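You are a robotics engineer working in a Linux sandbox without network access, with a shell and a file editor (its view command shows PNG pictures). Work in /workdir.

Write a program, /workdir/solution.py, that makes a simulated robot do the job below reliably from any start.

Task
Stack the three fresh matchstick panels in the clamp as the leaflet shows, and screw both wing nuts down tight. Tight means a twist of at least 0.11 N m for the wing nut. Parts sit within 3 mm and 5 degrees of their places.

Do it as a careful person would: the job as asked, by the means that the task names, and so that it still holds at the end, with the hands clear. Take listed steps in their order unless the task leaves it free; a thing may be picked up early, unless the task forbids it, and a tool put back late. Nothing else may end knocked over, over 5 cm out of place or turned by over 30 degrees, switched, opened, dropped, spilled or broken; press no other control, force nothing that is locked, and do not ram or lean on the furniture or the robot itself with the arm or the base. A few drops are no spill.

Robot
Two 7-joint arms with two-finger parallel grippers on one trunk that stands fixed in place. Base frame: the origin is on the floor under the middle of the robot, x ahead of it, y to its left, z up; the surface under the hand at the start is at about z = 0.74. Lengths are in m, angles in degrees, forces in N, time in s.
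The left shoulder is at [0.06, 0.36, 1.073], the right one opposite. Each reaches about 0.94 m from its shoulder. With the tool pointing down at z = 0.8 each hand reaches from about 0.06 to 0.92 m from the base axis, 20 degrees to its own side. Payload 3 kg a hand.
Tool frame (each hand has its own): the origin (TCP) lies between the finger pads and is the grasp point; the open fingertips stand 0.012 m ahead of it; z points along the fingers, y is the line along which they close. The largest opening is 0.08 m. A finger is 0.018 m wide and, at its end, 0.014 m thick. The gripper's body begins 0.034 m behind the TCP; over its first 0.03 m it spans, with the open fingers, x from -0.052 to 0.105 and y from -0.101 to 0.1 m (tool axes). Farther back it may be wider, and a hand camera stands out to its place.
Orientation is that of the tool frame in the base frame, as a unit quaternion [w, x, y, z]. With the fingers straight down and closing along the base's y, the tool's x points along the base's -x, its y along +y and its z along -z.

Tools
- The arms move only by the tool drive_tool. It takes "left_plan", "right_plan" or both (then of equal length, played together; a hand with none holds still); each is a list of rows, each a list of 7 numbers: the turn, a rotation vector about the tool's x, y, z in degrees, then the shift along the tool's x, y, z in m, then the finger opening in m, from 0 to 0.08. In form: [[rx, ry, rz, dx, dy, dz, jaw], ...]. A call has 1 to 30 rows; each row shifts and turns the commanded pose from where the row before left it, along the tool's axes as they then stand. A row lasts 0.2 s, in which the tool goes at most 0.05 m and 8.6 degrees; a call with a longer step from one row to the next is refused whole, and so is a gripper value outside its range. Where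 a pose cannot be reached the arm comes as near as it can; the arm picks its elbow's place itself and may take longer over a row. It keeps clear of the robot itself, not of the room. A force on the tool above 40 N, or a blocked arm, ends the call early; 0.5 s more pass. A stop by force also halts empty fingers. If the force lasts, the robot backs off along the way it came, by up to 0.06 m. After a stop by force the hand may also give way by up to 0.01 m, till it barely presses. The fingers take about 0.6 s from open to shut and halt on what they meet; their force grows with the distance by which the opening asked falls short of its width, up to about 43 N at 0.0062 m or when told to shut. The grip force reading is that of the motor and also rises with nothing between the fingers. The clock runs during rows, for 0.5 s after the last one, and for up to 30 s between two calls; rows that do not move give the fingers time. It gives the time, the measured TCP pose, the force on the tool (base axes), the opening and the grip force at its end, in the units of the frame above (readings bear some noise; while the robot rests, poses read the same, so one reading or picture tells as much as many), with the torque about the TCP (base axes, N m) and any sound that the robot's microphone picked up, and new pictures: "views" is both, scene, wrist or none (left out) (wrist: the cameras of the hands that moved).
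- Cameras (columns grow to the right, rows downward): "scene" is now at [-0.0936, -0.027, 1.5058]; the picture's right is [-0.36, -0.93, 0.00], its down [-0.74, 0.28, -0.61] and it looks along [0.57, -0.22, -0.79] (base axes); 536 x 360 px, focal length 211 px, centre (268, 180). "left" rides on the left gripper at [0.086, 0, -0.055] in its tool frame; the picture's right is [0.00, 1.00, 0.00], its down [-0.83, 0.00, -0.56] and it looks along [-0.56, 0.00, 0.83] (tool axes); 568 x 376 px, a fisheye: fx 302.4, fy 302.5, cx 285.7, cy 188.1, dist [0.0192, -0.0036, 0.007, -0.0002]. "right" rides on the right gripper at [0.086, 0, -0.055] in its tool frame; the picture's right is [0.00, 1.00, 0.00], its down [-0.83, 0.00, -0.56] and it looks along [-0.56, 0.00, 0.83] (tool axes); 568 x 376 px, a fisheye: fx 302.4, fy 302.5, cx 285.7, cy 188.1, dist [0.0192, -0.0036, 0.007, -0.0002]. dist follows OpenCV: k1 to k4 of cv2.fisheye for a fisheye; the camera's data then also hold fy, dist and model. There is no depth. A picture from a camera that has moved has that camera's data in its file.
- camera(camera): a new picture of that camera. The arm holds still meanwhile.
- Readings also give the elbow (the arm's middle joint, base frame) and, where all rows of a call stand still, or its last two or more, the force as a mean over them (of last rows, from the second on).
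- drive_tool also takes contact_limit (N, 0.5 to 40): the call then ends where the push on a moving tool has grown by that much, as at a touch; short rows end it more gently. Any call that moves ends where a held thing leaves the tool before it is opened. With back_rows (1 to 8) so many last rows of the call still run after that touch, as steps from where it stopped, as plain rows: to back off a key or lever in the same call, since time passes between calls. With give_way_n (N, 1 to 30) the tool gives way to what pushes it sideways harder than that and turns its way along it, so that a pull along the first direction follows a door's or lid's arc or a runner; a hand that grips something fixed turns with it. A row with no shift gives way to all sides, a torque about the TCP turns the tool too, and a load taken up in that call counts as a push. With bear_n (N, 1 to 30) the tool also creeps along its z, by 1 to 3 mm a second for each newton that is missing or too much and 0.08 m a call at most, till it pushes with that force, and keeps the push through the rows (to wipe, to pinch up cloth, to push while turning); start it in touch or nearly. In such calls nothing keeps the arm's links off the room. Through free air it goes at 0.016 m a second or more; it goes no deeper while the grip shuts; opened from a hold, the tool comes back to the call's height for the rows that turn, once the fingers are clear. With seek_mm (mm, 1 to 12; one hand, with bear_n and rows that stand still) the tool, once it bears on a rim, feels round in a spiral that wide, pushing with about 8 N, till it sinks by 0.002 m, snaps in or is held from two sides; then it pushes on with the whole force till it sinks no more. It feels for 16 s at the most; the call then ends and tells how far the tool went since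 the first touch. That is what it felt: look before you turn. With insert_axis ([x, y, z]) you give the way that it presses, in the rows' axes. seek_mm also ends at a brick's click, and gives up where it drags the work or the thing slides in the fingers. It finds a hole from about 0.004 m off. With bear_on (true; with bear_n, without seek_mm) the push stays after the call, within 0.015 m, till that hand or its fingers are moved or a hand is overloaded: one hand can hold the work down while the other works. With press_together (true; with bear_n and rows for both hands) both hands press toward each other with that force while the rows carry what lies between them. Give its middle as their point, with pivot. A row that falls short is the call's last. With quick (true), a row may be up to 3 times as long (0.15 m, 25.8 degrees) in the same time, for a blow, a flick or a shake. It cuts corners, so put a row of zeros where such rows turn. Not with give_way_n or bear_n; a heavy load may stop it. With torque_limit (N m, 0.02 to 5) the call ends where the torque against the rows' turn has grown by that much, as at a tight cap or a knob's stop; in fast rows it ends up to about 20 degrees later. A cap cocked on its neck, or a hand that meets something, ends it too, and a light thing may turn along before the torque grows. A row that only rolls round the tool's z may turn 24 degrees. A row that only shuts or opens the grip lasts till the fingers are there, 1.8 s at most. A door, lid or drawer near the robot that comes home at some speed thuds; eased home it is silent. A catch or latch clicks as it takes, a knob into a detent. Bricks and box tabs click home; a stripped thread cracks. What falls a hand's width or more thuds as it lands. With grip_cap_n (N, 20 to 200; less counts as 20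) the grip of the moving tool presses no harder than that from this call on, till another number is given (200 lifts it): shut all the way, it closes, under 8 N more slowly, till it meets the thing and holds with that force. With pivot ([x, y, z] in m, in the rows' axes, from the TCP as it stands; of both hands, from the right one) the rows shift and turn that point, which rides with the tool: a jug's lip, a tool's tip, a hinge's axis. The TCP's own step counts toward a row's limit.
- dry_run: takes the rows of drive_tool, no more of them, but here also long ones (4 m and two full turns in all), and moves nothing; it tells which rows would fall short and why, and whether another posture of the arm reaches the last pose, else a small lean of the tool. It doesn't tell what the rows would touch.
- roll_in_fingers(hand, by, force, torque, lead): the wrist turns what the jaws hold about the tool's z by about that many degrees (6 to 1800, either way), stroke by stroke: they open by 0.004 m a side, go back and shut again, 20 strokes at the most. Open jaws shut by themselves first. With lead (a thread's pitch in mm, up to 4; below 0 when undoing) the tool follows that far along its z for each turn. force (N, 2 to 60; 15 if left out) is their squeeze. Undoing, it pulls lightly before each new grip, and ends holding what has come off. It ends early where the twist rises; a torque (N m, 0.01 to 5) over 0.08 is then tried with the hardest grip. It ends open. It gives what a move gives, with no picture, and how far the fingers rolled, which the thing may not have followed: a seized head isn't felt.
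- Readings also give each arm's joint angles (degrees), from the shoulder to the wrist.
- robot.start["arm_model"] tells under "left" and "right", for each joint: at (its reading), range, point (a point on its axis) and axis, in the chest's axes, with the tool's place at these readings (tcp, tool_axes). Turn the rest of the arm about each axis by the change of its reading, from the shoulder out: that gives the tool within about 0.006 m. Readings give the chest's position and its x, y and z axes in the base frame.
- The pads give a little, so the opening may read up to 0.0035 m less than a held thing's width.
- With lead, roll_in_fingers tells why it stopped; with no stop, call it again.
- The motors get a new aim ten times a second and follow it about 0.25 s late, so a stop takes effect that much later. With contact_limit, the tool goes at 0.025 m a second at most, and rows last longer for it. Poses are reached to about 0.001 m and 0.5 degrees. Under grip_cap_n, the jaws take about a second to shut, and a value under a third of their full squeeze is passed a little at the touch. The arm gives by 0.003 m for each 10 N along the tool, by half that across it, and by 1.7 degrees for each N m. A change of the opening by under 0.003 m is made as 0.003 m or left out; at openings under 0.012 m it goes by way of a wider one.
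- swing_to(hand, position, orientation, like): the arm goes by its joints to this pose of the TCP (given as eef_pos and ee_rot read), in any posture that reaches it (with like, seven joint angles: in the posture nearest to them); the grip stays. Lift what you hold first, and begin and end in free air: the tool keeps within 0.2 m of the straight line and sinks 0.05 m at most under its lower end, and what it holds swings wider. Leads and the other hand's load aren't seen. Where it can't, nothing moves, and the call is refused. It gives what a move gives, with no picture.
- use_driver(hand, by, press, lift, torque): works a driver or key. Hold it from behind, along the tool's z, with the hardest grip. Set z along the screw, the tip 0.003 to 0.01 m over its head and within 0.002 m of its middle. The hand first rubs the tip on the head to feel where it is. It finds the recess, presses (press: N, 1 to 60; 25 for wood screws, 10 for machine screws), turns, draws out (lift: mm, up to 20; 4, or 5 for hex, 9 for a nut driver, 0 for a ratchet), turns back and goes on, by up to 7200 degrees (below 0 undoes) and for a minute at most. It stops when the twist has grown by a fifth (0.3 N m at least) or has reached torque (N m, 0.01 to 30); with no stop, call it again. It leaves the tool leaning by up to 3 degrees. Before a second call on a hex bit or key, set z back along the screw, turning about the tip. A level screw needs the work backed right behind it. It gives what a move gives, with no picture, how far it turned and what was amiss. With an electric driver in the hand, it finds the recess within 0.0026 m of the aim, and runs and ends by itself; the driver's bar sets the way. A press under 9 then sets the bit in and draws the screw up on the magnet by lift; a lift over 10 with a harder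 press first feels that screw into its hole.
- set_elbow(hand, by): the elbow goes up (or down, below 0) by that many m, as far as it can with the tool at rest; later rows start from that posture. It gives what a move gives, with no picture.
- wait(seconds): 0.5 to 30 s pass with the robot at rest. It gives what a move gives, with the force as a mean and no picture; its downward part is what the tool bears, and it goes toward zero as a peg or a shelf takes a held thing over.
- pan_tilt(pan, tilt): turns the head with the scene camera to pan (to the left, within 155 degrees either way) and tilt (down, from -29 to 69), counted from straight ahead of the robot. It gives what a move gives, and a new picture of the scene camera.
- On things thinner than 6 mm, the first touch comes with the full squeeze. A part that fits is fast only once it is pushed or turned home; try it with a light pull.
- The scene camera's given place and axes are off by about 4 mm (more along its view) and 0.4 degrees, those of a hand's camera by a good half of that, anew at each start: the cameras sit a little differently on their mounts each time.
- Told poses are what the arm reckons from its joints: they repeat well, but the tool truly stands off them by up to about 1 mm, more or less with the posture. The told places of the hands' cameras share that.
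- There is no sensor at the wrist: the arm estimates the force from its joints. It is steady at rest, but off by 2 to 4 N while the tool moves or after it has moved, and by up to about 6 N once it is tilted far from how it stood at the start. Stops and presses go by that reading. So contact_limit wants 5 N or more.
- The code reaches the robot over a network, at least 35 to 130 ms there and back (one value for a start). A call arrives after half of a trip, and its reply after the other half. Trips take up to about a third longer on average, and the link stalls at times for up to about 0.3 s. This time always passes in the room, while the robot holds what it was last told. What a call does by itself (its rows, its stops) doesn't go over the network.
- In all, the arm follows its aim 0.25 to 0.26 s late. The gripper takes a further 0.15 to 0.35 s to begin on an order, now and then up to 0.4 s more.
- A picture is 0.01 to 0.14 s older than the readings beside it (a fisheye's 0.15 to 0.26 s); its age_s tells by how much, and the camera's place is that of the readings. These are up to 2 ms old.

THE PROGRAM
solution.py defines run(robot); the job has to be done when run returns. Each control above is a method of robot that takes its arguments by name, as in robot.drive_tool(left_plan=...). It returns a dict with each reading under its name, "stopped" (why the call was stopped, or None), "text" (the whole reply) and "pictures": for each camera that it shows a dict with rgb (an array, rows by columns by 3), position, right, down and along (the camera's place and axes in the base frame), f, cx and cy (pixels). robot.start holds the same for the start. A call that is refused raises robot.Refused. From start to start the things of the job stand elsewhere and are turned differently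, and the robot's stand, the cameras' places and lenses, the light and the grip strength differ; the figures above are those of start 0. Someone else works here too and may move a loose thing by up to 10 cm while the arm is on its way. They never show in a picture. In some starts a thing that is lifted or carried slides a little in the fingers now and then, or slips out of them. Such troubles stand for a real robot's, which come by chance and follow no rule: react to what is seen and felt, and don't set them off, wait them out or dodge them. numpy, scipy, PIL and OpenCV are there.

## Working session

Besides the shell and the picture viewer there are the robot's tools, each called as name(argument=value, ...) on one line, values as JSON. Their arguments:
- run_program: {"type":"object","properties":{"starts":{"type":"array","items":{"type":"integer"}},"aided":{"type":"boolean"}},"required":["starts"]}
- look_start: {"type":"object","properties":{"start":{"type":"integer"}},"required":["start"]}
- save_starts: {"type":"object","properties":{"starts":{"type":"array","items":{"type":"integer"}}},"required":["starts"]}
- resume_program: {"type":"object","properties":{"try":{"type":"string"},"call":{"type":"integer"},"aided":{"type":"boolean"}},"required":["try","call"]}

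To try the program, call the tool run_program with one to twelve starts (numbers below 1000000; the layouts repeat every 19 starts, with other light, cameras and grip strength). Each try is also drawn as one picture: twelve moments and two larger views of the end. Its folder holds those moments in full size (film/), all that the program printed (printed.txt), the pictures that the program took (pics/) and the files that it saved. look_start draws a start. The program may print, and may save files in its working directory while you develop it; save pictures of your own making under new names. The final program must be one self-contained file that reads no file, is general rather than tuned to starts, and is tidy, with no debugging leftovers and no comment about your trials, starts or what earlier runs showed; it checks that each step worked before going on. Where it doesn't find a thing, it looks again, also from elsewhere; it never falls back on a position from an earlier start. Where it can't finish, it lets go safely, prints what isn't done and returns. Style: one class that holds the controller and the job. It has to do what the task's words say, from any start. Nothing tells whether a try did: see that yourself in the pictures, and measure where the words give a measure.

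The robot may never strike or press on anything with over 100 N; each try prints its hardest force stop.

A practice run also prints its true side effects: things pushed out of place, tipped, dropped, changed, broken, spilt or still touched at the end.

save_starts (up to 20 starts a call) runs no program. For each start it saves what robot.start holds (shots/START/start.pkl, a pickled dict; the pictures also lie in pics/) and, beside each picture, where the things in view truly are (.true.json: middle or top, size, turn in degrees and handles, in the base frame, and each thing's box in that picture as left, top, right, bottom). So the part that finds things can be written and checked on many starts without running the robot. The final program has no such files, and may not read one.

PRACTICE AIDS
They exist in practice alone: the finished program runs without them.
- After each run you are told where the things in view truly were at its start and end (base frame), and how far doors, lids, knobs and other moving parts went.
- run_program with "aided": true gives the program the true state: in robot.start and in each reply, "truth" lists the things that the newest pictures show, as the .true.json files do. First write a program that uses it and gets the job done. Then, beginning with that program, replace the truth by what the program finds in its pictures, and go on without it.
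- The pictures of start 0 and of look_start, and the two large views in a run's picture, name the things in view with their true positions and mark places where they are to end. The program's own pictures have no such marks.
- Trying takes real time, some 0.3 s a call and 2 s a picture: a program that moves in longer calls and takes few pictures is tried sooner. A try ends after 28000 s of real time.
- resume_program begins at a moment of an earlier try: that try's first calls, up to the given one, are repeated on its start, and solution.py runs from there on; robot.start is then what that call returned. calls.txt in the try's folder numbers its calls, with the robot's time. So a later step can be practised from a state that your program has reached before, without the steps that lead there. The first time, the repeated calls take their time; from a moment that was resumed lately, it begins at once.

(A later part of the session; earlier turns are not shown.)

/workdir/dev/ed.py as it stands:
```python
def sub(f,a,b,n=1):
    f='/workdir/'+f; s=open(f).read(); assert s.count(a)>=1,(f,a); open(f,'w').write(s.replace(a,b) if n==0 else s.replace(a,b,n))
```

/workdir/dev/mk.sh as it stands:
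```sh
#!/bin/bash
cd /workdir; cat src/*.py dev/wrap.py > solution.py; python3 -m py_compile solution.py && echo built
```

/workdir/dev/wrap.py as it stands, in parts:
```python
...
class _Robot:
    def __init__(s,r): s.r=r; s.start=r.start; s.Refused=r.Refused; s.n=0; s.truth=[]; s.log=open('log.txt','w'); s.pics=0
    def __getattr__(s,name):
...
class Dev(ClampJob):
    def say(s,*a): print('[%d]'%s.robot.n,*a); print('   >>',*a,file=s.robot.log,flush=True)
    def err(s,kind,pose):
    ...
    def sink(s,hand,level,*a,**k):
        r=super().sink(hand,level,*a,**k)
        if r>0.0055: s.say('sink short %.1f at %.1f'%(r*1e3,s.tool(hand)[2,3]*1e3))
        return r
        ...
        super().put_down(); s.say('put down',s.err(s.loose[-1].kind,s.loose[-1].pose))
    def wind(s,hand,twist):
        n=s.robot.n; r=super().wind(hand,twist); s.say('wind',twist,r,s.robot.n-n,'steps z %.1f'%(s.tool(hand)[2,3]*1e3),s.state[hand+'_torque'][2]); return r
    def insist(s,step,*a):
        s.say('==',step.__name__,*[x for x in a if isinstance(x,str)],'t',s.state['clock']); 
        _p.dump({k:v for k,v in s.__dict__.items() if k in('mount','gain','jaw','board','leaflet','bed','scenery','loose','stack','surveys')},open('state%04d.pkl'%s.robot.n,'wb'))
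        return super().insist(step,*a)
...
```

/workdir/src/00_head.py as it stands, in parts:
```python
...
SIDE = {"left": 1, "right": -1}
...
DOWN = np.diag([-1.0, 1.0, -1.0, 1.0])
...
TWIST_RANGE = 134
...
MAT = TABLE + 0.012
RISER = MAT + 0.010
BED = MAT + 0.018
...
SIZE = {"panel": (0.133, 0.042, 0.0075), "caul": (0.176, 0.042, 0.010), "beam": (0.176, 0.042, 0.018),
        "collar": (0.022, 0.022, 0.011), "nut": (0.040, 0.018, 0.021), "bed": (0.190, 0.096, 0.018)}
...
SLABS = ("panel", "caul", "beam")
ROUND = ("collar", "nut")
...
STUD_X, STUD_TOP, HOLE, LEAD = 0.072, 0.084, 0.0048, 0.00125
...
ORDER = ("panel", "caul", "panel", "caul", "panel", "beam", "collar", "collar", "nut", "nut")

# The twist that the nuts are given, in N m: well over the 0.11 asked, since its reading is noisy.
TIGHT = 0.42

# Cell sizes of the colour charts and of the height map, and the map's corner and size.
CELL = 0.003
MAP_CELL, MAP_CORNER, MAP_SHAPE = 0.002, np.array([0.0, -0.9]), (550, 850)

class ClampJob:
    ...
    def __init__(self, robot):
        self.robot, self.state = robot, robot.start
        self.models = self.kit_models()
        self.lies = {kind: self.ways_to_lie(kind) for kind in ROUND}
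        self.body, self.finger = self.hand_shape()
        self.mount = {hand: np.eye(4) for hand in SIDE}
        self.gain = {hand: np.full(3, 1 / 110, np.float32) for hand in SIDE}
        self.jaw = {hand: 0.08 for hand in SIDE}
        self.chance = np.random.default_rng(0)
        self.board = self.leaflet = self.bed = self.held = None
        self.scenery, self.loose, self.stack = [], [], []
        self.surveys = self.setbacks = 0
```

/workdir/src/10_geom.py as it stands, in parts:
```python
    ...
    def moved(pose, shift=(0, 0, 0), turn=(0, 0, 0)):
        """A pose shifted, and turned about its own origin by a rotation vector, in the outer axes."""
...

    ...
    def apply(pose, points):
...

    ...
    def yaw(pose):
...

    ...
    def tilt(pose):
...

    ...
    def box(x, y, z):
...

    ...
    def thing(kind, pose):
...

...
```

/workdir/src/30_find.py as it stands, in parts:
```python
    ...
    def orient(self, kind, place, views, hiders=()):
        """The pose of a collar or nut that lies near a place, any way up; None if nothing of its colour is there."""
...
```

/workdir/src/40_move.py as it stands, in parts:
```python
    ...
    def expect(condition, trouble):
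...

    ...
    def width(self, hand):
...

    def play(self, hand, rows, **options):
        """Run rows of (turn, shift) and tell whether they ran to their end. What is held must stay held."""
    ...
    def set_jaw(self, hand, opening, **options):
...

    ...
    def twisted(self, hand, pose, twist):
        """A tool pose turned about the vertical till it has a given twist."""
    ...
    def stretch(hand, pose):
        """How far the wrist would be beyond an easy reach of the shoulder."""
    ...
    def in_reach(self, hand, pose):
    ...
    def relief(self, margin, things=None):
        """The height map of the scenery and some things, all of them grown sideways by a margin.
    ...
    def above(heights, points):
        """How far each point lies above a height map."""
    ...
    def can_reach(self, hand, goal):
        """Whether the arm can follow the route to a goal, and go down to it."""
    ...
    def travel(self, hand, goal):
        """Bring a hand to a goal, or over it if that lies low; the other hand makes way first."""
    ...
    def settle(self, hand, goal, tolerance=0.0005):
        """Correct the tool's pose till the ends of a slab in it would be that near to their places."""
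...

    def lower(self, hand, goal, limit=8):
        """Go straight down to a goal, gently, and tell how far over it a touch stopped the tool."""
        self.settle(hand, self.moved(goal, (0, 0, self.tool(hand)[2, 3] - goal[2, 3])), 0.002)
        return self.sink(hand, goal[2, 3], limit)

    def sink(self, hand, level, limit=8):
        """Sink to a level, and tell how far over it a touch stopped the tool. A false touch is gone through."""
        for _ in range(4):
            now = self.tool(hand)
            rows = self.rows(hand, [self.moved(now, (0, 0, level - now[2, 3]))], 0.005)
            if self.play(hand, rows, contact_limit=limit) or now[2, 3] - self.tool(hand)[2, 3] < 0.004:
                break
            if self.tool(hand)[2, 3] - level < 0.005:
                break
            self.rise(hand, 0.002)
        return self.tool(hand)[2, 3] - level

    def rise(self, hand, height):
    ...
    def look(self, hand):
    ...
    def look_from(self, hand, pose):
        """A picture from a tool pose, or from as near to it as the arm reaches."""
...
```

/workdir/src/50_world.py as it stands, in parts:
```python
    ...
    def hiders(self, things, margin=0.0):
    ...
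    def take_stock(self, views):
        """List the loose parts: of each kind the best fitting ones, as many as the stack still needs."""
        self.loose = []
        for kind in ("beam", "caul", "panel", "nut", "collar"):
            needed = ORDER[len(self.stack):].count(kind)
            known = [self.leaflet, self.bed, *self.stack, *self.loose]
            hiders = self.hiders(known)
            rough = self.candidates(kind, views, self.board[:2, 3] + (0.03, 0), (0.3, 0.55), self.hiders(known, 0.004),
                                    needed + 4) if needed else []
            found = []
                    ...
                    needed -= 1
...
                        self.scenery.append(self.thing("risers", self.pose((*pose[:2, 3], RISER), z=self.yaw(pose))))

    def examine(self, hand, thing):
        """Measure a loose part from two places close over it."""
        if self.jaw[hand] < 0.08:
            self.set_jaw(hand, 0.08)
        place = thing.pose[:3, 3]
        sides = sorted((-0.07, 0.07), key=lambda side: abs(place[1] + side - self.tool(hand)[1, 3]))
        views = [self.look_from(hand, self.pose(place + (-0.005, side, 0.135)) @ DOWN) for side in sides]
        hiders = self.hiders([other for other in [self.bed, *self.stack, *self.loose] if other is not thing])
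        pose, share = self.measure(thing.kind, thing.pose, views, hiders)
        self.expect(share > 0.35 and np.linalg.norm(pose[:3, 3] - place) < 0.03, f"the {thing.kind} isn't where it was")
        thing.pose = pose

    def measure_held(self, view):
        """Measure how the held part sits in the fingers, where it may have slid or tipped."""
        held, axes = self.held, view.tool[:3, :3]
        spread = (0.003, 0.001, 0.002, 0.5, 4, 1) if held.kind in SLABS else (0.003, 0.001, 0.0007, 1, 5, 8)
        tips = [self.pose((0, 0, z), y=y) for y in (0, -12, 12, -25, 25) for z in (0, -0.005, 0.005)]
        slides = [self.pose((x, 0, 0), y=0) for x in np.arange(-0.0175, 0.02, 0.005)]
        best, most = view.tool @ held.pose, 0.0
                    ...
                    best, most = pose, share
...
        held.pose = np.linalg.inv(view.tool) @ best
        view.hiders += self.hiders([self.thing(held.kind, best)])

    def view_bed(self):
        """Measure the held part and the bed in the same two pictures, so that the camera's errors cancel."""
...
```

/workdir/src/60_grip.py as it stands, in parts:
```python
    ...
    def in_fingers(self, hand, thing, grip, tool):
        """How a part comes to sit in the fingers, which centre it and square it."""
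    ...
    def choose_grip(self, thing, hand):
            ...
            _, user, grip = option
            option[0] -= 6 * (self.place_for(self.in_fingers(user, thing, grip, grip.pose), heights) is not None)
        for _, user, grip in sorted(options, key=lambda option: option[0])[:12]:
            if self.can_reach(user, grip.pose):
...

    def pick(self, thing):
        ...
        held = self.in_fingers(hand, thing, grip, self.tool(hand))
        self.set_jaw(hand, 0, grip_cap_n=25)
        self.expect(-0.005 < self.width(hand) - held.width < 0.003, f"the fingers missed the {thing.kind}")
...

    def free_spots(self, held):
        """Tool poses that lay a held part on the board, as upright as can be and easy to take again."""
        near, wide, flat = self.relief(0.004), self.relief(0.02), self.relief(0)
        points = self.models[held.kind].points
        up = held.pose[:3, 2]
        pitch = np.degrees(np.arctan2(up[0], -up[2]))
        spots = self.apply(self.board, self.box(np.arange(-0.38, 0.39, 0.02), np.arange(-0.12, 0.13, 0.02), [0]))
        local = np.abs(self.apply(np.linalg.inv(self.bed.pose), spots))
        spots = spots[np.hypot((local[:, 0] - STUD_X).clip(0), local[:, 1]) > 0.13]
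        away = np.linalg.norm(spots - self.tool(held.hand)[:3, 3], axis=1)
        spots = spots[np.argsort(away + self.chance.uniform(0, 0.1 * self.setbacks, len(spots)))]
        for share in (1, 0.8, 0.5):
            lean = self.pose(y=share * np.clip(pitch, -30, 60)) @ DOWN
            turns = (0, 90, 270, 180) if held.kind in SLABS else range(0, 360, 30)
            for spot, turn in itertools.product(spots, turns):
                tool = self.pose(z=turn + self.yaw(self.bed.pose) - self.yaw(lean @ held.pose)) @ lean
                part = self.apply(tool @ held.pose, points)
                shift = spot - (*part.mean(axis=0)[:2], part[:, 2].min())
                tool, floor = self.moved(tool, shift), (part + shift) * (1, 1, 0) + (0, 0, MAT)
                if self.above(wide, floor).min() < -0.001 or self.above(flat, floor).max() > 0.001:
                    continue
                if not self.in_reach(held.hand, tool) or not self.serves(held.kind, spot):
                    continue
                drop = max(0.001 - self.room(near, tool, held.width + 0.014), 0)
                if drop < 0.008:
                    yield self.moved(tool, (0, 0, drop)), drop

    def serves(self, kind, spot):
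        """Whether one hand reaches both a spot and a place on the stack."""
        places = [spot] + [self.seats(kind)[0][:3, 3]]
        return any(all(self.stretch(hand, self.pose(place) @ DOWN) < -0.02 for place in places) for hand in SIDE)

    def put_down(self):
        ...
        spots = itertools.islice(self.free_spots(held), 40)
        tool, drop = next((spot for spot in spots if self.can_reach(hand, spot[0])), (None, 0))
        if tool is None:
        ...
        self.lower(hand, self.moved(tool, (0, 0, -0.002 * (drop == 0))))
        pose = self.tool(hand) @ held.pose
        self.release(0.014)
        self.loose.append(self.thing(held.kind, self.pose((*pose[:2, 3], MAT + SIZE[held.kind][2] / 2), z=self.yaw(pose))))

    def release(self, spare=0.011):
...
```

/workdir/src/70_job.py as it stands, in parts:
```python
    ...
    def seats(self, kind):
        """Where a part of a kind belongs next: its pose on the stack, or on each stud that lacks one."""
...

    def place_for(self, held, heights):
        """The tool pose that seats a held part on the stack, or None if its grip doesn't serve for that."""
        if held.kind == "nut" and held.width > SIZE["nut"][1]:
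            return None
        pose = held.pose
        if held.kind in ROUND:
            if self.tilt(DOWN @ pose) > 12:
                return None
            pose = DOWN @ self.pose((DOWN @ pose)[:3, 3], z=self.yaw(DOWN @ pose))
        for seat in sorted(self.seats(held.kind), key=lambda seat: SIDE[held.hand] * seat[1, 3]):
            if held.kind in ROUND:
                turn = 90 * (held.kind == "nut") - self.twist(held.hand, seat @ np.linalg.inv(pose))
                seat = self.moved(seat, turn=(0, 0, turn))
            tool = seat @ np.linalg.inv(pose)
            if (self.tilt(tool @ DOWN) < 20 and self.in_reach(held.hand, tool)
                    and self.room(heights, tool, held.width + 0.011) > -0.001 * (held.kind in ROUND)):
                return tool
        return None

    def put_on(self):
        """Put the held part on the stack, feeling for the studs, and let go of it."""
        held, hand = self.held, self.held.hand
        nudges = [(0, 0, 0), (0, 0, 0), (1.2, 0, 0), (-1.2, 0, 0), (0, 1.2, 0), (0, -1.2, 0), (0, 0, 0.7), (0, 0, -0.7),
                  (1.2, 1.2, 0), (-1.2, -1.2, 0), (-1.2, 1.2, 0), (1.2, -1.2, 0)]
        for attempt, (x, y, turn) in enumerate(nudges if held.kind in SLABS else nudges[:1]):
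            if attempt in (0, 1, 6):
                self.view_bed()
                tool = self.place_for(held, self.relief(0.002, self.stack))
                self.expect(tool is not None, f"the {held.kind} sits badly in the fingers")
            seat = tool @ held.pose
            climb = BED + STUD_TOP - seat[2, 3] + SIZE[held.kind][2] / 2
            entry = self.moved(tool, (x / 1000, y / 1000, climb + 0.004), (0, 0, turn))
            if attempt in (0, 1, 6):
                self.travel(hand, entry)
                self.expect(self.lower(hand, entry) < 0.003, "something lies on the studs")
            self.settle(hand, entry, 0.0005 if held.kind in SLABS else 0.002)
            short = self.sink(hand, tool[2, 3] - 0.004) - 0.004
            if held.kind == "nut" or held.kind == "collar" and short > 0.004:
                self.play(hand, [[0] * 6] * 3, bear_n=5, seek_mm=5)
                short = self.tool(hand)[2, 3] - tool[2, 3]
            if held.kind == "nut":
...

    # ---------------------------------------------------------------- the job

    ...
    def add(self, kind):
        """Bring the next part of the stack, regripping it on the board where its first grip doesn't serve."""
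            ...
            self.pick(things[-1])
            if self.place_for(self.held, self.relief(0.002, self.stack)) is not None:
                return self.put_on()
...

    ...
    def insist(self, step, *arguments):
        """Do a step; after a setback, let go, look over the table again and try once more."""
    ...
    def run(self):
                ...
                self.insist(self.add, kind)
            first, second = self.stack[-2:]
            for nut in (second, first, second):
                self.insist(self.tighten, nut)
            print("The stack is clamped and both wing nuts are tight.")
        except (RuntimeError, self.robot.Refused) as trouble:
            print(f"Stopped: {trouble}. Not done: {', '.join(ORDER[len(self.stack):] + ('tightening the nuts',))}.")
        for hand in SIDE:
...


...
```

```bash
cd /workdir/dev && python3 - <<'E'
from ed import sub
sub('src/40_move.py','''        """Sink to a level, and tell how far over it a touch stopped the tool. A false touch is gone through."""
        for _ in range(4):
            now = self.tool(hand)
            rows = self.rows(hand, [self.moved(now, (0, 0, level - now[2, 3]))], 0.005)
            if self.play(hand, rows, contact_limit=limit) or now[2, 3] - self.tool(hand)[2, 3] < 0.004:
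                break
            if self.tool(hand)[2, 3] - level < 0.005:
                break
            self.rise(hand, 0.002)
        return self.tool(hand)[2, 3] - level
''','''        """Go to a level, gently, and tell how far over it a touch stopped the tool."""
        now = self.tool(hand)
        self.play(hand, self.rows(hand, [self.moved(now, (0, 0, level - now[2, 3]))], 0.005), contact_limit=8)
        return self.tool(hand)[2, 3] - level
''')
sub('src/40_move.py','def sink(self, hand, level, limit=8):','def sink(self, hand, level):')
sub('src/40_move.py','def lower(self, hand, goal, limit=8):','def lower(self, hand, goal):')
sub('src/40_move.py','self.sink(hand, goal[2, 3], limit)','self.sink(hand, goal[2, 3])')
sub('src/50_world.py','''                    if kind in SLABS and self.surveys == 1 and abs(pose[2, 3] - SIZE[kind][2] / 2 - RISER) < 0.004:
                        self.scenery.append(self.thing("risers", self.pose((*pose[:2, 3], RISER), z=self.yaw(pose))))
''','''                    self.note_risers(self.loose[-1])

    def note_risers(self, slab):
        """Where a panel or caul lies level at the height of the risers, there is a pair of them under it."""
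        pose = self.pose((*slab.pose[:2, 3], RISER), z=self.yaw(slab.pose))
        if slab.kind in ("panel", "caul") and abs(slab.pose[2, 3] - SIZE[slab.kind][2] / 2 - RISER) < 0.004:
            if all(thing.kind != "risers" or np.linalg.norm(thing.pose - pose, axis=0)[3] > 0.04 for thing in self.scenery):
                self.scenery.append(self.thing("risers", pose))
''')
sub('src/50_world.py','''        thing.pose = pose

    def measure_held''','''        thing.pose = pose
        self.note_risers(thing)

    def measure_held''')
sub('src/60_grip.py','''            option[0] -= 6 * (self.place_for(self.in_fingers(user, thing, grip, grip.pose), heights) is not None)
''','''            place = self.place_for(self.in_fingers(user, thing, grip, grip.pose), heights)
            option[0] -= 6 + min(place.room, 0) / 0.003 if place else 0
''')
sub('src/60_grip.py','''self.set_jaw(hand, 0, grip_cap_n=25)''','''self.set_jaw(hand, 0, grip_cap_n=GRIP[thing.kind in SLABS])''')
sub('src/00_head.py','''# The twist that the nuts are given, in N m: well over the 0.11 asked, since its reading is noisy.
TIGHT = 0.42
''','''# The twist that the nuts are given, in N m: well over the 0.11 asked, since its reading is noisy.
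TIGHT = 0.4

# The squeeze on round parts and on slabs, in N. The light one also limits the twist on a nut.
GRIP = (20, 35)
''')
s=open('/workdir/src/60_grip.py').read()
a=s.index('    def free_spots'); b=s.index('    def serves')
s=s[:a]+'''    def free_spots(self, held):
        """Tool poses that lay a held part on the board or on risers, as upright as can be and easy to take again."""
        near, wide, flat = self.relief(0.004), self.relief(0.02), self.relief(0)
        points = self.models[held.kind].points
        up = held.pose[:3, 2]
        pitch = np.degrees(np.arctan2(up[0], -up[2]))
        spots = self.apply(self.board, self.box(np.arange(-0.38, 0.39, 0.02), np.arange(-0.12, 0.13, 0.02), [0]))
        local = np.abs(self.apply(np.linalg.inv(self.bed.pose), spots))
        spots = spots[np.hypot((local[:, 0] - STUD_X).clip(0), local[:, 1]) > 0.13]
        away = np.linalg.norm(spots - self.tool(held.hand)[:3, 3], axis=1)
        spots = spots[np.argsort(away + self.chance.uniform(0, 0.1 * self.setbacks, len(spots)))]
        places = list(itertools.product(spots, (0, 90, 270, 180) if held.kind in SLABS else range(0, 360, 30)))
        if held.kind in SLABS:
            places[:0] = [(thing.pose[:3, 3], turn) for thing in self.scenery if thing.kind == "risers" for turn in (0, 180)]
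        for share in (1, 0.8, 0.5):
            lean = self.pose(y=share * np.clip(pitch, -30, 60)) @ DOWN
            for spot, turn in places:
                tool = self.pose(z=turn + self.yaw(self.bed.pose) - self.yaw(lean @ held.pose)) @ lean
                part = self.apply(tool @ held.pose, points)
                shift = spot - (*part.mean(axis=0)[:2], part[:, 2].min())
                tool, floor = self.moved(tool, shift), (part + shift) * (1, 1, 0) + spot * (0, 0, 1)
                if self.above(wide, floor).min() < -0.001 or self.above(flat, floor).max() > spot[2] - MAT + 0.001:
                    continue
                if not self.in_reach(held.hand, tool) or not self.serves(held.kind, spot):
                    continue
                drop = max(0.001 - self.room(near, tool, held.width + 0.014), 0)
                if drop < 0.008:
                    yield self.moved(tool, (0, 0, drop)), drop, spot

'''+s[b:]
s=s.replace('''        tool, drop = next((spot for spot in spots if self.can_reach(hand, spot[0])), (None, 0))''','''        tool, drop, spot = next((spot for spot in spots if self.can_reach(hand, spot[0])), (None, 0, None))''')
s=s.replace('''        pose = self.tool(hand) @ held.pose
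        self.release(0.014)
        self.loose.append(self.thing(held.kind, self.pose((*pose[:2, 3], MAT + SIZE[held.kind][2] / 2), z=self.yaw(pose))))''','''        self.release(0.014)
        pose = self.pose(spot + (0, 0, SIZE[held.kind][2] / 2), z=self.yaw(tool @ held.pose))
        self.loose.append(self.thing(held.kind, pose))''')
s=s.replace('''self.stretch(hand, self.pose(place) @ DOWN) < -0.02''','''self.stretch(hand, self.pose(place) @ DOWN) < -0.015''')
open('/workdir/src/60_grip.py','w').write(s)

s=open('/workdir/src/70_job.py').read()
a=s.index('    def place_for'); b=s.index('    # ---------------------------------------------------------------- the job')
s=s[:a]+'''    def place_for(self, held, heights):
        """How a held part goes on the stack: its seat, the tool's pose and the hand's room. None if it doesn't."""
        if held.kind == "nut" and held.width > SIZE["nut"][1]:
            return None
        pose = held.pose
        if held.kind in ROUND:
            if self.tilt(DOWN @ pose) > 12:
                return None
            pose = DOWN @ self.pose((DOWN @ pose)[:3, 3], z=self.yaw(DOWN @ pose))
        for seat in sorted(self.seats(held.kind), key=lambda seat: SIDE[held.hand] * seat[1, 3]):
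            if held.kind in ROUND:
                turn = 90 * (held.kind == "nut") - self.twist(held.hand, seat @ np.linalg.inv(pose))
                seat = self.moved(seat, turn=(0, 0, turn))
            tool = seat @ np.linalg.inv(pose)
            if self.tilt(tool @ DOWN) < 20 and self.in_reach(held.hand, tool):
                room = self.room(heights, tool, held.width + 0.011)
                if room > -0.008:
                    return SimpleNamespace(seat=seat, tool=tool, room=room)
        return None

    def put_on(self):
        """Put the held part on the stack, feeling for the studs, and let go of it."""
        held, hand = self.held, self.held.hand
        nudges = [(0, 0, 0), (0, 0, 0), (1.2, 0, 0), (-1.2, 0, 0), (0, 1.2, 0), (0, -1.2, 0), (0, 0, 0.7), (0, 0, -0.7),
                  (1.2, 1.2, 0), (-1.2, -1.2, 0), (-1.2, 1.2, 0), (1.2, -1.2, 0)]
        for attempt, (x, y, turn) in enumerate(nudges if held.kind in SLABS else [(0, 0, 0)] * 2):
            if attempt in (0, 1, 6):
                self.view_bed()
                place = self.place_for(held, self.relief(0.002, self.stack))
                self.expect(place, f"the {held.kind} sits badly in the fingers")
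            level = place.tool[2, 3]
            climb = BED + STUD_TOP - place.seat[2, 3] + SIZE[held.kind][2] / 2
            entry = self.moved(place.tool, (x / 1000, y / 1000, climb + 0.004), (0, 0, turn))
            if attempt in (0, 1, 6):
                self.travel(hand, entry)
                self.expect(self.lower(hand, entry) < 0.003, "something lies on the studs")
            self.settle(hand, entry, 0.0005 if held.kind in SLABS else 0.002)
            self.sink(hand, level - min(place.room, 0.003))
            if held.kind in ROUND and self.tool(hand)[2, 3] > level + 0.008:
                self.play(hand, [[0] * 6] * 3, bear_n=5, seek_mm=5)
            short = self.tool(hand)[2, 3] - level
            if held.kind == "nut" and 0.003 < climb - short < 0.011:
                return self.run_down(place.seat)
            if held.kind != "nut" and short + min(place.room, 0) < 0.003 and self.lies_level():
                self.release()
                self.stack.append(self.thing(held.kind, place.seat))
                return None
            self.sink(hand, entry[2, 3])
        raise InterruptedError(f"the {held.kind} didn't go down on the stack")

    def lies_level(self):
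        """Whether the held part came down level, and didn't catch and tip in the fingers."""
        view = self.look(self.held.hand)
        pose, share = self.fit_held(view)
        return share < 0.4 or self.tilt(pose) < (4 if self.held.kind in SLABS else 15)

    # ---------------------------------------------------------------- screwing

    def grip_nut(self, nut):
        """Grip a nut on its stud by the hub, with the wrist wound back for half a turn."""
        hand = nut.hand
        grip = nut.pose @ self.pose((0, 0, 0.005)) @ DOWN
        twist = TWIST_RANGE - (TWIST_RANGE - self.twist(hand, grip)) % 180
        grip = self.twisted(hand, grip, twist)
        self.set_jaw(hand, 0.056)
        if np.linalg.norm((self.tool(hand) - grip)[:3, 3]) < 0.015:
            self.play(hand, self.rows(hand, [self.twisted(hand, grip, self.twist(hand, self.tool(hand)))]))
            turn = twist - self.twist(hand, self.tool(hand))
            self.play(hand, [[0, 0, -turn / 9, 0, 0, 0]] * 9)
        else:
            self.travel(hand, grip)
            self.expect(self.lower(hand, grip) < 0.003, "the hand met something on its way to a nut")
        self.settle(hand, grip, 0.002)
        self.set_jaw(hand, 0, grip_cap_n=GRIP[0])
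        self.expect(0.014 < self.width(hand) < 0.022, "the nut isn't between the fingers")

    def run_down(self, seat):
        """Let the held nut sit on its stud, and screw it down."""
        held, hand = self.held, self.held.hand
        place = self.apply(self.tool(hand), held.pose[:3, 3] * (1, 0, 1))
        nut = self.thing("nut", self.pose(place, z=self.yaw(self.tool(hand) @ held.pose)))
        nut.hand, nut.level, nut.strokes, self.held = hand, seat[2, 3] - 0.0015, 0, None
        self.stack.append(nut)
        self.tighten(nut)

    def tighten(self, nut):
        """Turn a nut down by half turns, pressing on it at first to start the thread, till it is tight."""
        hand = nut.hand
        for _ in range(24):
            self.grip_nut(nut)
            start = self.twist(hand, self.tool(hand))
            fall = min(nut.pose[2, 3] - nut.level, LEAD / 2)
            if nut.strokes < 2:
                tight = not self.play(hand, [[0, 0, 20, 0, 0, 0]] * 9, bear_n=6) and False
            else:
                tight = not self.play(hand, [[0, 0, 12, 0, 0, fall / 15]] * 15, torque_limit=0.35) and self.resists(hand)
            turned = start - self.twist(hand, self.tool(hand))
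            nut.pose = self.moved(nut.pose, (0, 0, -fall), (0, 0, 40 * tight - turned))
            nut.strokes += 1
            if tight:
                self.set_jaw(hand, 0.056)
                self.rise(hand, 0.03)
                self.expect(nut.pose[2, 3] < nut.level + 0.003, "a nut binds before it is down")
                return
        raise RuntimeError("a wing nut doesn't come tight")

    def resists(self, hand):
        """Turn the gripped nut on a little, and tell whether it stands so firm that its wings part the fingers."""
        for _ in range(5):
            self.play(hand, [[0, 0, 3, 0, 0, 0]])
            if self.state[hand + "_torque"][2] > TIGHT:
                self.play(hand, [[0] * 6] * 3)
                if self.state[hand + "_torque"][2] > TIGHT:
                    return True
        return False

'''+s[b:]
s=s.replace('''            if self.place_for(self.held, self.relief(0.002, self.stack)) is not None:''','''            if self.place_for(self.held, self.relief(0.002, self.stack)):''')
s=s.replace('''            first, second = self.stack[-2:]
            for nut in (second, first, second):
                self.insist(self.tighten, nut)
''','''            self.insist(self.tighten, self.stack[-2])
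''')
open('/workdir/src/70_job.py','w').write(s)

s=open('/workdir/src/50_world.py').read()
s=s.replace('''    def measure_held(self, view):
        """Measure how the held part sits in the fingers, where it may have slid or tipped."""
''','''    def fit_held(self, view):
        """The pose of the held part, which may have slid or tipped in the fingers, and the share of edges that agree."""
''').replace('''        self.expect(most > 0.25, f"the {held.kind} can't be made out in the fingers")
        held.pose = np.linalg.inv(view.tool) @ best
        view.hiders += self.hiders([self.thing(held.kind, best)])
''','''        return best, most

    def measure_held(self, view):
        pose, share = self.fit_held(view)
        self.expect(share > 0.25, f"the {self.held.kind} can't be made out in the fingers")
        self.held.pose = np.linalg.inv(view.tool) @ pose
        view.hiders += self.hiders([self.thing(self.held.kind, pose)])
''').replace("self.pose((x, 0, 0), y=0)","self.pose((x, 0, 0))")
open('/workdir/src/50_world.py','w').write(s)
E
grep -n "def add" -A 40 ../src/70_job.py | head -60
```

```text
140:    def add(self, kind):
141-        """Bring the next part of the stack, regripping it on the board where its first grip doesn't serve."""
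142-        for _ in range(5):
143-            things = [thing for thing in self.loose if thing.kind == kind]
144-            self.expect(things, f"no {kind} was found")
145-            self.pick(things[-1])
146-            if self.place_for(self.held, self.relief(0.002, self.stack)):
147-                return self.put_on()
148-            self.put_down()
149-        raise InterruptedError(f"the {kind} doesn't come to lie well")
150-
151-    def let_go(self):
152-        """Put down what is held, open both hands and lift them off the work."""
153-        if self.held:
154-            self.put_down()
155-        for hand in SIDE:
156-            if self.tool(hand)[2, 3] < 0.9:
157-                self.set_jaw(hand, max(self.width(hand) + 0.01, 0.03))
158-                self.rise(hand, 0.03)
159-
160-    def insist(self, step, *arguments):
161-        """Do a step; after a setback, let go, look over the table again and try once more."""
162-        for self.setbacks in range(8):
163-            try:
164-                if self.setbacks:
165-                    self.let_go()
166-                if self.setbacks or not self.bed:
167-                    self.survey()
168-                return step(*arguments)
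169-            except InterruptedError as trouble:
170-                print(f"Setback: {trouble}.")
171-        raise RuntimeError("too many setbacks")
172-
173-    def run(self):
174-        try:
175-            self.insist(self.make_room)
176-            for kind in ORDER:
177-                self.insist(self.add, kind)
178-            self.insist(self.tighten, self.stack[-2])
179-            print("The stack is clamped and both wing nuts are tight.")
180-        except (RuntimeError, self.robot.Refused) as trouble:
```

```bash
cd /workdir/dev && python3 - <<'E'
from ed import sub
s=open('/workdir/src/70_job.py').read()
a=s.index('    def run_down'); b=s.index('    # ---------------------------------------------------------------- the job')
s=s[:a]+'''    def leave_on_stud(self, seat):
        """Note that the held nut sits on its stud. Once it is tight, the other nut wants trying again."""
        held, tool = self.held, self.tool(self.held.hand)
        nut = self.thing("nut", self.pose(self.apply(tool, held.pose[:3, 3] * (1, 0, 1)), z=self.yaw(tool @ held.pose)))
        nut.hand, nut.level, self.held = held.hand, seat[2, 3] - 0.0015, None
        self.stack.append(nut)
        self.slack = [thing for thing in self.stack if thing.kind == "nut"]

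    def find_on_stud(self, nut):
        """Measure a nut on its stud again; if it isn't there, it counts as loose."""
        place = nut.pose[:3, 3]
        pose = self.orient("nut", place, self.look_over(nut.hand, place), self.hiders([self.bed, self.stack[5]]))
        if pose is None or np.linalg.norm(pose[:2, 3] - place[:2]) > 0.006:
            self.stack, self.slack = ([other for other in things if other is not nut] for things in (self.stack, self.slack))
            raise InterruptedError("a nut has come off its stud")
        nut.pose = self.pose((*place[:2], max(pose[2, 3], nut.level)), z=self.yaw(pose))

    def tighten(self, nut):
        """Turn a nut down by half turns till it is tight. While it is high up, it is pressed to start the thread."""
        hand = nut.hand
        if self.setbacks:
            self.find_on_stud(nut)
        for stroke in range(20):
            self.grip_nut(nut)
            start = self.twist(hand, self.tool(hand))
            count = int(min(start + TWIST_RANGE - 15, 180) / 12)
            fall = min(nut.pose[2, 3] - nut.level, LEAD / 30 * count)
            if stroke < 2 and nut.pose[2, 3] > nut.level + 0.004:
                self.play(hand, [[0, 0, 12, 0, 0, 0]] * count, bear_n=6)
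                tight = False
            else:
                ran = self.play(hand, [[0, 0, 12, 0, 0, fall / count]] * count, torque_limit=0.35)
                tight = not ran and self.resists(hand)
            turn = self.twist(hand, self.tool(hand)) - start
            nut.pose = self.moved(nut.pose, (0, 0, -fall), (0, 0, turn + WING_PLAY * tight))
            if tight:
                self.set_jaw(hand, 0.056)
                self.rise(hand, 0.03)
                self.expect(nut.pose[2, 3] < nut.level + 0.003, "a nut binds before it is down")
                self.slack.pop()
                return
        raise InterruptedError("a nut doesn't come tight")

    def resists(self, hand):
        """Turn the gripped nut on a little, and tell whether it bears the full twist."""
        for _ in range(5):
            self.play(hand, [[0, 0, 3, 0, 0, 0]])
            if self.state[hand + "_torque"][2] > TIGHT:
                self.play(hand, [[0] * 6] * 3)
                if self.state[hand + "_torque"][2] > TIGHT:
                    return True
        return False

'''+s[b:]
s=s.replace('return self.run_down(place.seat)','return self.leave_on_stud(place.seat)')
s=s.replace('''            for kind in ORDER:
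                self.insist(self.add, kind)
            self.insist(self.tighten, self.stack[-2])
''','''            while self.left_to_do():
                self.insist(self.advance)
''')
s=s.replace('''Not done: {', '.join(ORDER[len(self.stack):] + ('tightening the nuts',))}.")''','''Not done: {', '.join(self.left_to_do())}.")''')
s=s.replace('''    def let_go(self):''','''    def advance(self):
        if self.slack:
            self.tighten(self.slack[-1])
        else:
            self.add(ORDER[len(self.stack)])

    def left_to_do(self):
        return ["tightening a nut"] * len(self.slack) + [f"putting on a {kind}" for kind in ORDER[len(self.stack):]]

    def let_go(self):''')
open('/workdir/src/70_job.py','w').write(s)
sub('src/00_head.py','self.scenery, self.loose, self.stack = [], [], []','self.scenery, self.loose, self.stack, self.slack = [], [], [], []')
sub('src/00_head.py','''TIGHT = 0.4
''','''# The fingers slip round a seated nut's hub by WING_PLAY before they meet its wings.
TIGHT = 0.4
WING_PLAY = 40
''')
sub('src/50_world.py','''    def examine(self, hand, thing):
        """Measure a loose part from two places close over it."""
        if self.jaw[hand] < 0.08:
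            self.set_jaw(hand, 0.08)
        place = thing.pose[:3, 3]
        sides = sorted((-0.07, 0.07), key=lambda side: abs(place[1] + side - self.tool(hand)[1, 3]))
        views = [self.look_from(hand, self.pose(place + (-0.005, side, 0.135)) @ DOWN) for side in sides]
''','''    def look_over(self, hand, place):
        """Two pictures from close over a place."""
        if self.jaw[hand] < 0.08:
            self.set_jaw(hand, 0.08)
        sides = sorted((-0.07, 0.07), key=lambda side: abs(place[1] + side - self.tool(hand)[1, 3]))
        return [self.look_from(hand, self.pose(place + (-0.005, side, 0.135)) @ DOWN) for side in sides]

    def examine(self, hand, thing):
        """Measure a loose part from close by."""
        place = thing.pose[:3, 3]
        views = self.look_over(hand, place)
''')
# dev wrapper: quiet
w=open('wrap.py').read()
w=w.replace("""    def say(s,*a): print('[%d]'%s.robot.n,*a); print('   >>',*a,file=s.robot.log,flush=True)""","""    def say(s,*a): print('[%d]'%s.robot.n,*a,file=s.robot.notes,flush=True); print('   >>',*a,file=s.robot.log,flush=True)
    def expect(s,c,t):
        if not c: s.say('FAIL',t,'share %.2f'%getattr(s,'share',0))
        super().expect(c,t)""")
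w=w.replace("s.log=open('log.txt','w');","s.log=open('log.txt','w'); s.notes=open('notes.txt','w'); s.t0=_t.time();")
a=w.index("    def wind"); b=w.index("    def insist")
w=w[:a]+"""    def resists(s,hand):
        n=s.robot.n; r=super().resists(hand); s.say('resists',r,s.robot.n-n,'steps z %.1f w %.1f'%(s.tool(hand)[2,3]*1e3,s.width(hand)*1e3),s.state[hand+'_torque'][2]); return r
    def fit_held(s,view):
        r=super().fit_held(view); s.last=r; return r
    def lies_level(s):
        r=super().lies_level(); s.say('level',r,'tilt %.1f share %.2f'%(s.tilt(s.last[0]),s.last[1]),s.err(s.held.kind,s.last[0])); return r
"""+w[b:]
w=w.replace("s.say('==',step.__name__,*[x for x in a if isinstance(x,str)],'t',s.state['clock']);","s.say('==',step.__name__,s.left_to_do()[0],'t',s.state['clock'],'real %.0f'%(_t.time()-s.robot.t0));")
w=w.replace("'stack','surveys')","'stack','slack','surveys')")
w=w.replace("if r>0.0055:","if r>0.005:")
open('wrap.py','w').write(w)
E
./mk.sh
```

```text
built
```

run_program(starts=[4,0,1,9], aided=true)

```text
start 4: the program ran to its end; ended at 1290 s after 699 calls; force stops 0; side effects: none; picture: runs/027_start4/film.png
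truly, at the start (base frame, m): fresh panel middle [0.664, 0.015, 0.766], turned -90.0 degrees; caul middle [0.584, -0.46, 0.767], turned -90.0 degrees; fresh panel middle [0.574, 0.015, 0.766], turned -90.0 degrees; caul middle [0.494, -0.46, 0.767], turned -90.0 degrees; fresh panel middle [0.484, 0.015, 0.766], turned -90.0 degrees; clamp beam middle [0.685, -0.354, 0.761], turned -82.0 degrees; collar middle [0.428, -0.248, 0.757], turned -84.0 degrees; collar middle [0.484, -0.096, 0.757], turned -171.0 degrees; wing nut middle [0.692, -0.154, 0.762], turned -24.0 degrees; wing nut middle [0.439, -0.346, 0.762], turned -61.0 degrees; clamp bed middle [0.589, -0.22, 0.803], turned -90.0 degrees; clamp kit board middle [0.574, -0.22, 0.751], turned -90.0 degrees
truly, at the end (base frame, m): fresh panel middle [0.589, -0.221, 0.791], turned -90.0 degrees; caul middle [0.589, -0.22, 0.8], turned -91.0 degrees; fresh panel middle [0.589, -0.221, 0.808], turned -91.0 degrees; caul middle [0.59, -0.22, 0.782], turned -90.0 degrees; fresh panel middle [0.588, -0.221, 0.774], turned -90.0 degrees; clamp beam middle [0.589, -0.221, 0.821], turned -91.0 degrees; collar middle [0.59, -0.148, 0.836], turned -160.0 degrees; collar middle [0.588, -0.293, 0.836], turned -157.0 degrees; wing nut middle [0.589, -0.148, 0.852], turned -169.0 degrees; wing nut middle [0.589, -0.292, 0.852], turned 160.0 degrees; rubbing cork middle [0.419, -0.782, 0.771], turned -90.0 degrees; burnisher middle [0.489, -0.782, 0.779], turned -90.0 degrees; stain bottle middle [0.564, -0.782, 0.778], turned -90.0 degrees; wax tin middle [0.419, -0.862, 0.76], turned -90.0 degrees; oil bottle middle [0.497, -0.862, 0.775], turned -90.0 degrees; wax brush middle [0.569, -0.862, 0.785], turned -90.0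 degrees
Setback: the collar sits badly in the fingers.
Setback: the collar sits badly in the fingers.
Setback: the collar sits badly in the fingers.
Setback: the collar sits badly in the fingers.
Setback: the nut isn't where it was.
The stack is clamped and both wing nuts are tight.
calls 699 pics 131 real 1185

start 0: the program ran to its end; ended at 1080 s after 572 calls; force stops 0; side effects: none; picture: runs/027_start0/film.png
truly, at the start (base frame, m): fresh panel middle [0.614, 0.065, 0.766], turned -90.0 degrees; caul middle [0.534, -0.41, 0.767], turned -90.0 degrees; fresh panel middle [0.524, 0.065, 0.766], turned -90.0 degrees; caul middle [0.444, -0.41, 0.767], turned -90.0 degrees; fresh panel middle [0.434, 0.065, 0.766], turned -90.0 degrees; clamp beam middle [0.609, -0.5, 0.761], turned -89.0 degrees; collar middle [0.636, -0.229, 0.757], turned 120.0 degrees; collar middle [0.706, -0.312, 0.745], turned 169.0 degrees; wing nut middle [0.345, -0.172, 0.748], turned 90.0 degrees; wing nut middle [0.378, -0.234, 0.762], turned 47.0 degrees; clamp bed middle [0.539, -0.17, 0.803], turned -90.0 degrees; clamp kit board middle [0.524, -0.17, 0.751], turned -90.0 degrees; clamp kit leaflet middle [0.834, -0.187, 0.873], turned -84.0 degrees
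truly, at the end (base frame, m): fresh panel middle [0.54, -0.171, 0.773], turned -90.0 degrees; caul middle [0.539, -0.17, 0.782], turned 90.0 degrees; fresh panel middle [0.54, -0.171, 0.808], turned -90.0 degrees; caul middle [0.539, -0.17, 0.799], turned -90.0 degrees; fresh panel middle [0.54, -0.168, 0.79], turned -90.0 degrees; clamp beam middle [0.539, -0.17, 0.82], turned -90.0 degrees; collar middle [0.539, -0.097, 0.835], turned 6.0 degrees; collar middle [0.539, -0.241, 0.835], turned -142.0 degrees; wing nut middle [0.539, -0.242, 0.851], turned -31.0 degrees; wing nut middle [0.539, -0.098, 0.851], turned 161.0 degrees; rubbing cork middle [0.369, -0.732, 0.771], turned -90.0 degrees; burnisher middle [0.439, -0.732, 0.779], turned -90.0 degrees; stain bottle middle [0.514, -0.732, 0.778], turned -90.0 degrees; oil bottle middle [0.447, -0.812, 0.775], turned -90.0 degrees; wax tin middle [0.369, -0.812, 0.76], turned -90.0 degrees; wax brush middle [0.519, -0.812, 0.785], turned -90.0 degrees
Setback: the collar isn't where it was.
Setback: the nut isn't between the fingers.
The stack is clamped and both wing nuts are tight.
calls 572 pics 99 real 1067

start 1: the program ran to its end; ended at 927 s after 489 calls; force stops 1, the hardest at 51 N; side effects: none; picture: runs/027_start1/film.png
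truly, at the start (base frame, m): fresh panel middle [0.664, 0.115, 0.766], turned -90.0 degrees; caul middle [0.584, -0.36, 0.767], turned -90.0 degrees; fresh panel middle [0.574, 0.115, 0.766], turned -90.0 degrees; caul middle [0.494, -0.36, 0.767], turned -90.0 degrees; fresh panel middle [0.484, 0.115, 0.766], turned -90.0 degrees; clamp beam middle [0.726, -0.446, 0.761], turned -135.0 degrees; collar middle [0.509, -0.114, 0.757], turned 174.0 degrees; collar middle [0.717, -0.086, 0.757], turned -157.0 degrees; wing nut middle [0.394, -0.142, 0.748], turned -71.0 degrees; wing nut middle [0.675, -0.189, 0.762], turned 127.0 degrees; clamp bed middle [0.589, -0.12, 0.803], turned -90.0 degrees; clamp kit board middle [0.574, -0.12, 0.751], turned -90.0 degrees; clamp kit leaflet middle [0.88, -0.108, 0.873], turned -86.0 degrees
truly, at the end (base frame, m): fresh panel middle [0.589, -0.12, 0.808], turned -90.0 degrees; caul middle [0.589, -0.121, 0.782], turned -90.0 degrees; fresh panel middle [0.59, -0.122, 0.773], turned -90.0 degrees; caul middle [0.588, -0.121, 0.799], turned -90.0 degrees; fresh panel middle [0.588, -0.12, 0.79], turned -90.0 degrees; clamp beam middle [0.588, -0.121, 0.82], turned -90.0 degrees; collar middle [0.589, -0.049, 0.835], turned -111.0 degrees; collar middle [0.588, -0.192, 0.835], turned -129.0 degrees; wing nut middle [0.589, -0.048, 0.851], turned 168.0 degrees; wing nut middle [0.589, -0.192, 0.851], turned 128.0 degrees; rubbing cork middle [0.419, -0.682, 0.771], turned -90.0 degrees; burnisher middle [0.489, -0.682, 0.779], turned -90.0 degrees; wax tin middle [0.419, -0.762, 0.76], turned -90.0 degrees; stain bottle middle [0.564, -0.682, 0.778], turned -90.0 degrees; oil bottle middle [0.497, -0.762, 0.775], turned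 -90.0 degrees; wax brush middle [0.569, -0.762, 0.785], turned -90.0 degrees
Setback: the panel isn't where it was.
The stack is clamped and both wing nuts are tight.
calls 489 pics 81 real 997

start 9: the program ran to its end; ended at 509 s after 245 calls; force stops 0; side effects: none; picture: runs/027_start9/film.png
truly, at the start (base frame, m): fresh panel middle [0.564, 0.065, 0.766], turned -90.0 degrees; caul middle [0.484, -0.41, 0.767], turned -90.0 degrees; fresh panel middle [0.474, 0.065, 0.766], turned -90.0 degrees; caul middle [0.394, -0.41, 0.767], turned -90.0 degrees; fresh panel middle [0.384, 0.065, 0.766], turned -90.0 degrees; clamp beam middle [0.582, -0.11, 0.761], turned 93.0 degrees; collar middle [0.341, -0.283, 0.757], turned 25.0 degrees; collar middle [0.428, -0.026, 0.757], turned -84.0 degrees; wing nut middle [0.305, -0.169, 0.748], turned 70.0 degrees; wing nut middle [0.554, -0.315, 0.762], turned -85.0 degrees; clamp bed middle [0.489, -0.17, 0.803], turned -90.0 degrees; clamp kit board middle [0.474, -0.17, 0.751], turned -90.0 degrees; clamp kit leaflet middle [0.776, -0.095, 0.873], turned -101.0 degrees
truly, at the end (base frame, m): fresh panel middle [0.564, 0.065, 0.766], turned -90.0 degrees; caul middle [0.484, -0.41, 0.767], turned -90.0 degrees; fresh panel middle [0.474, 0.065, 0.766], turned -90.0 degrees; caul middle [0.394, -0.41, 0.767], turned -90.0 degrees; fresh panel middle [0.384, 0.065, 0.766], turned -90.0 degrees; clamp beam middle [0.582, -0.11, 0.761], turned 93.0 degrees; collar middle [0.341, -0.283, 0.757], turned 25.0 degrees; collar middle [0.428, -0.026, 0.757], turned -84.0 degrees; wing nut middle [0.305, -0.169, 0.748], turned 70.0 degrees; wing nut middle [0.554, -0.315, 0.762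], turned -85.0 degrees; burnisher middle [0.389, -0.732, 0.779], turned -90.0 degrees; rubbing cork middle [0.319, -0.732, 0.771], turned -90.0 degrees; stain bottle middle [0.464, -0.732, 0.778], turned -90.0 degrees; wax brush middle [0.469, -0.812, 0.785], turned -90.0 degrees; oil bottle middle [0.397, -0.812, 0.775], turned -90.0 degrees; wax tin middle [0.319, -0.812, 0.76], turned -90.0 degrees
Setback: there is no room to grip the beam.
Setback: there is no room to grip the beam.
Setback: there is no room to grip the beam.
Setback: there is no room to grip the beam.
Setback: there is no room to grip the beam.
Setback: there is no room to grip the beam.
Setback: there is no room to grip the beam.
Setback: there is no room to grip the beam.
Stopped: too many setbacks. Not done: putting on a panel, putting on a caul, putting on a panel, putting on a caul, putting on a panel, putting on a beam, putting on a collar, putting on a collar, putting on a nut, putting on a nut.
calls 245 pics 70 real 439
```

```bash
cd /workdir && sed -n '/putting on a collar/,$p' runs/027_start4/notes.txt | grep -v stock | cut -c1-190
```

```text
[267] == advance putting on a collar t 427.0 real 351
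[272] examined r collar (428 -248 758) y141.7 t0 err [0.  0.2 0.5] y45.7 truetilt 0 score 0.92
[273] grip r cost 0.0 w22 open44 pitch0 lean0 twist5 z766.5
[283]  held [ 0.4 -0.1  0.2] [0 4 0] 0.41 e[0.4 0.  0.7] held [ 1.7 -0.3 -1.2] [-1 16  2] 0.51 e[ 1.9 -0.3 -0.6] bed [0.9 0.1 0. ] -0.68 0.82
[283] FAIL the collar sits badly in the fingers share 0.82
[289] put down collar (694 -400 758) y59.7 t0 err [-1.1 -0.8  0.5] y47.7 truetilt 0
[313] examined r collar (696 -399 758) y-76.1 t0 err [ 0.5 -0.1  0.5] y-88.1 truetilt 0 score 0.65
[314] grip r cost 0.0 w22 open44 pitch0 lean0 twist32 z766.5
[325]  held [ 3.9  0.3 -1.7] [ 1 21 -2] 0.50 e[ 4.2  0.1 -2. ] held [-1.1  0.5 -0.1] [ 0 -1  1] 0.46 e[ 3.1  0.2 -1.7] bed [0.7 0.3 0. ] -0.02 0.86
[325] FAIL the collar sits badly in the fingers share 0.86
[330] put down collar (454 -260 758) y-90.3 t0 err [-2.  -2.6  0.5] y-83.3 truetilt 0
[353] examined r collar (457 -257 758) y-122.5 t0 err [0.6 0.4 0.5] y64.5 truetilt 0 score 0.81
[354] grip r cost 0.0 w22 open44 pitch0 lean0 twist-17 z766.5
[365]  held [ 0.8  0.3 -1.1] [ 1 16 -2] 0.49 e[-0.2 -0.3 -1.5] held [0.7 0.4 0.2] [ 0 -4 -1] 0.55 e[ 0.8  1.1 -0.8] bed [-0.4 -0.3  0. ] 0.01 0.85
[368] sink short 24.5 at 867.2
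[370] level True tilt 2.0 share 0.70 collar (588 -149 836) y-95.0 t2 err [-0.2  0.2  0.9] y71.0 truetilt 0
[372] == advance putting on a collar t 635.3 real 527
[377] examined r collar (484 -96 758) y-76.2 t0 err [0.4 0.3 0.5] y-85.2 truetilt 0 score 0.81
[378] grip r cost 0.0 w22 open44 pitch0 lean0 twist27 z766.5
[388]  held [ 2.5 -1.8 -0.8] [ 0 22  1] 0.42 e[ 2.6 -1.6 -1. ] held [-0.5  0.1 -0.2] [ 0 -3 -1] 0.42 e[ 1.7 -2.  -1.1] bed [-0.3  0.1  0. ] 0.07 0.80
[388] FAIL the collar sits badly in the fingers share 0.80
[394] put down collar (674 -400 758) y-90.2 t0 err [ 1.9 -3.8  0.5] y-86.2 truetilt 0
[417] examined r collar (672 -397 758) y-76.2 t0 err [ 0.1 -0.7  0.5] y-72.2 truetilt 0 score 0.61
[418] grip r cost 0.0 w22 open44 pitch0 lean0 twist-43 z766.5
[429]  held [ 2.2 -0.4 -0.8] [ 0 20  0] 0.50 e[ 1.5 -0.6 -1.5] held [-0.2 -1.5  0.1] [0 1 1] 0.42 e[ 2.5 -2.5 -1.1] bed [ 0.1 -0.3  0. ] 0.01 0.83
[429] FAIL the collar sits badly in the fingers share 0.83
[435] put down collar (454 -300 758) y-60.2 t0 err [-3.  -2.6  0.5] y-73.2 truetilt 0
[458] examined r collar (457 -297 758) y-122.5 t0 err [-0.2  0.2  0.5] y44.5 truetilt 0 score 0.81
[459] grip r cost 0.0 w22 open44 pitch0 lean0 twist-12 z766.5
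[470]  held [-1.9  0.3 -0.8] [ 1 -9  2] 0.38 e[-2.6  0.5 -1.4] held [ 2.9 -0.1  0.4] [0 9 0] 0.45 e[ 0.9  0.8 -0.5] bed [ 0.1 -0.2  0. ] -0.06 0.84
[474] level True tilt 0.8 share 0.71 collar (588 -292 835) y-113.6 t1 err [-0.5  0.2  0.5] y43.4 truetilt 0
[476] == advance putting on a nut t 836.5 real 686
[481] examined r nut (692 -154 762) y155.9 t0 err [ 0.1 -0.1  0.5] y-0.1 truetilt 0 score 0.91
[482] grip r cost 3.0 w18 open40 pitch0 lean0 twist93 z766.5
[493]  held [-0.2  0.3 -0.4] [ 0 -1 -2] 0.81 e[ 0.1  0.  -0.6] held [ 0.7  0.  -0.2] [ 0 -5  1] 0.85 e[ 0.8  0.  -0.8] bed [0.1 0.3 0. ] 0.12 0.74
[496] sink short 9.2 at 861.6
[496] == advance tightening a nut t 874.2 real 715
[555] resists True 2 steps z 857.4 w 17.4 0.43
[557] == advance putting on a nut t 1003.2 real 848
[562] FAIL the nut isn't where it was share 0.04
[584] examined r nut (489 -348 762) y117.7 t0 err [ 0.3 -0.2  0.5] y-0.3 truetilt 0 score 0.82
[585] grip r cost 1.0 w40 open62 pitch0 lean0 twist-19 z775.0
[596] put down nut (454 -320 762) y29.9 t0 err [-1.  -0.6  0.5] y-0.1 truetilt 0
[601] examined r nut (455 -319 762) y29.9 t0 err [-0.4 -0.1  0.5] y-0.1 truetilt 0 score 0.82
[602] grip r cost 0.0 w18 open40 pitch0 lean0 twist-21 z766.5
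[612]  held [-0.7  0.  -0.3] [ 1 -1 -1] 0.90 e[111.4  69.4 -49.4] held [ 0.2  0.4 -0. ] [0 0 0] 0.88 e[111.1 -69.6 -49.5] bed [0.2 0.3 0. ] -0.22 0.77
[615] sink short 14.4 at 868.1
[616] == advance tightening a nut t 1119.2 real 950
[677] resists False 5 steps z 856.4 w 17.2 0.39
[686] resists True 4 steps z 857.0 w 17.4 0.49
[688] == advance tightening a nut t 1266.9 real 1167
[695] resists True 2 steps z 856.9 w 17.4 0.41
```

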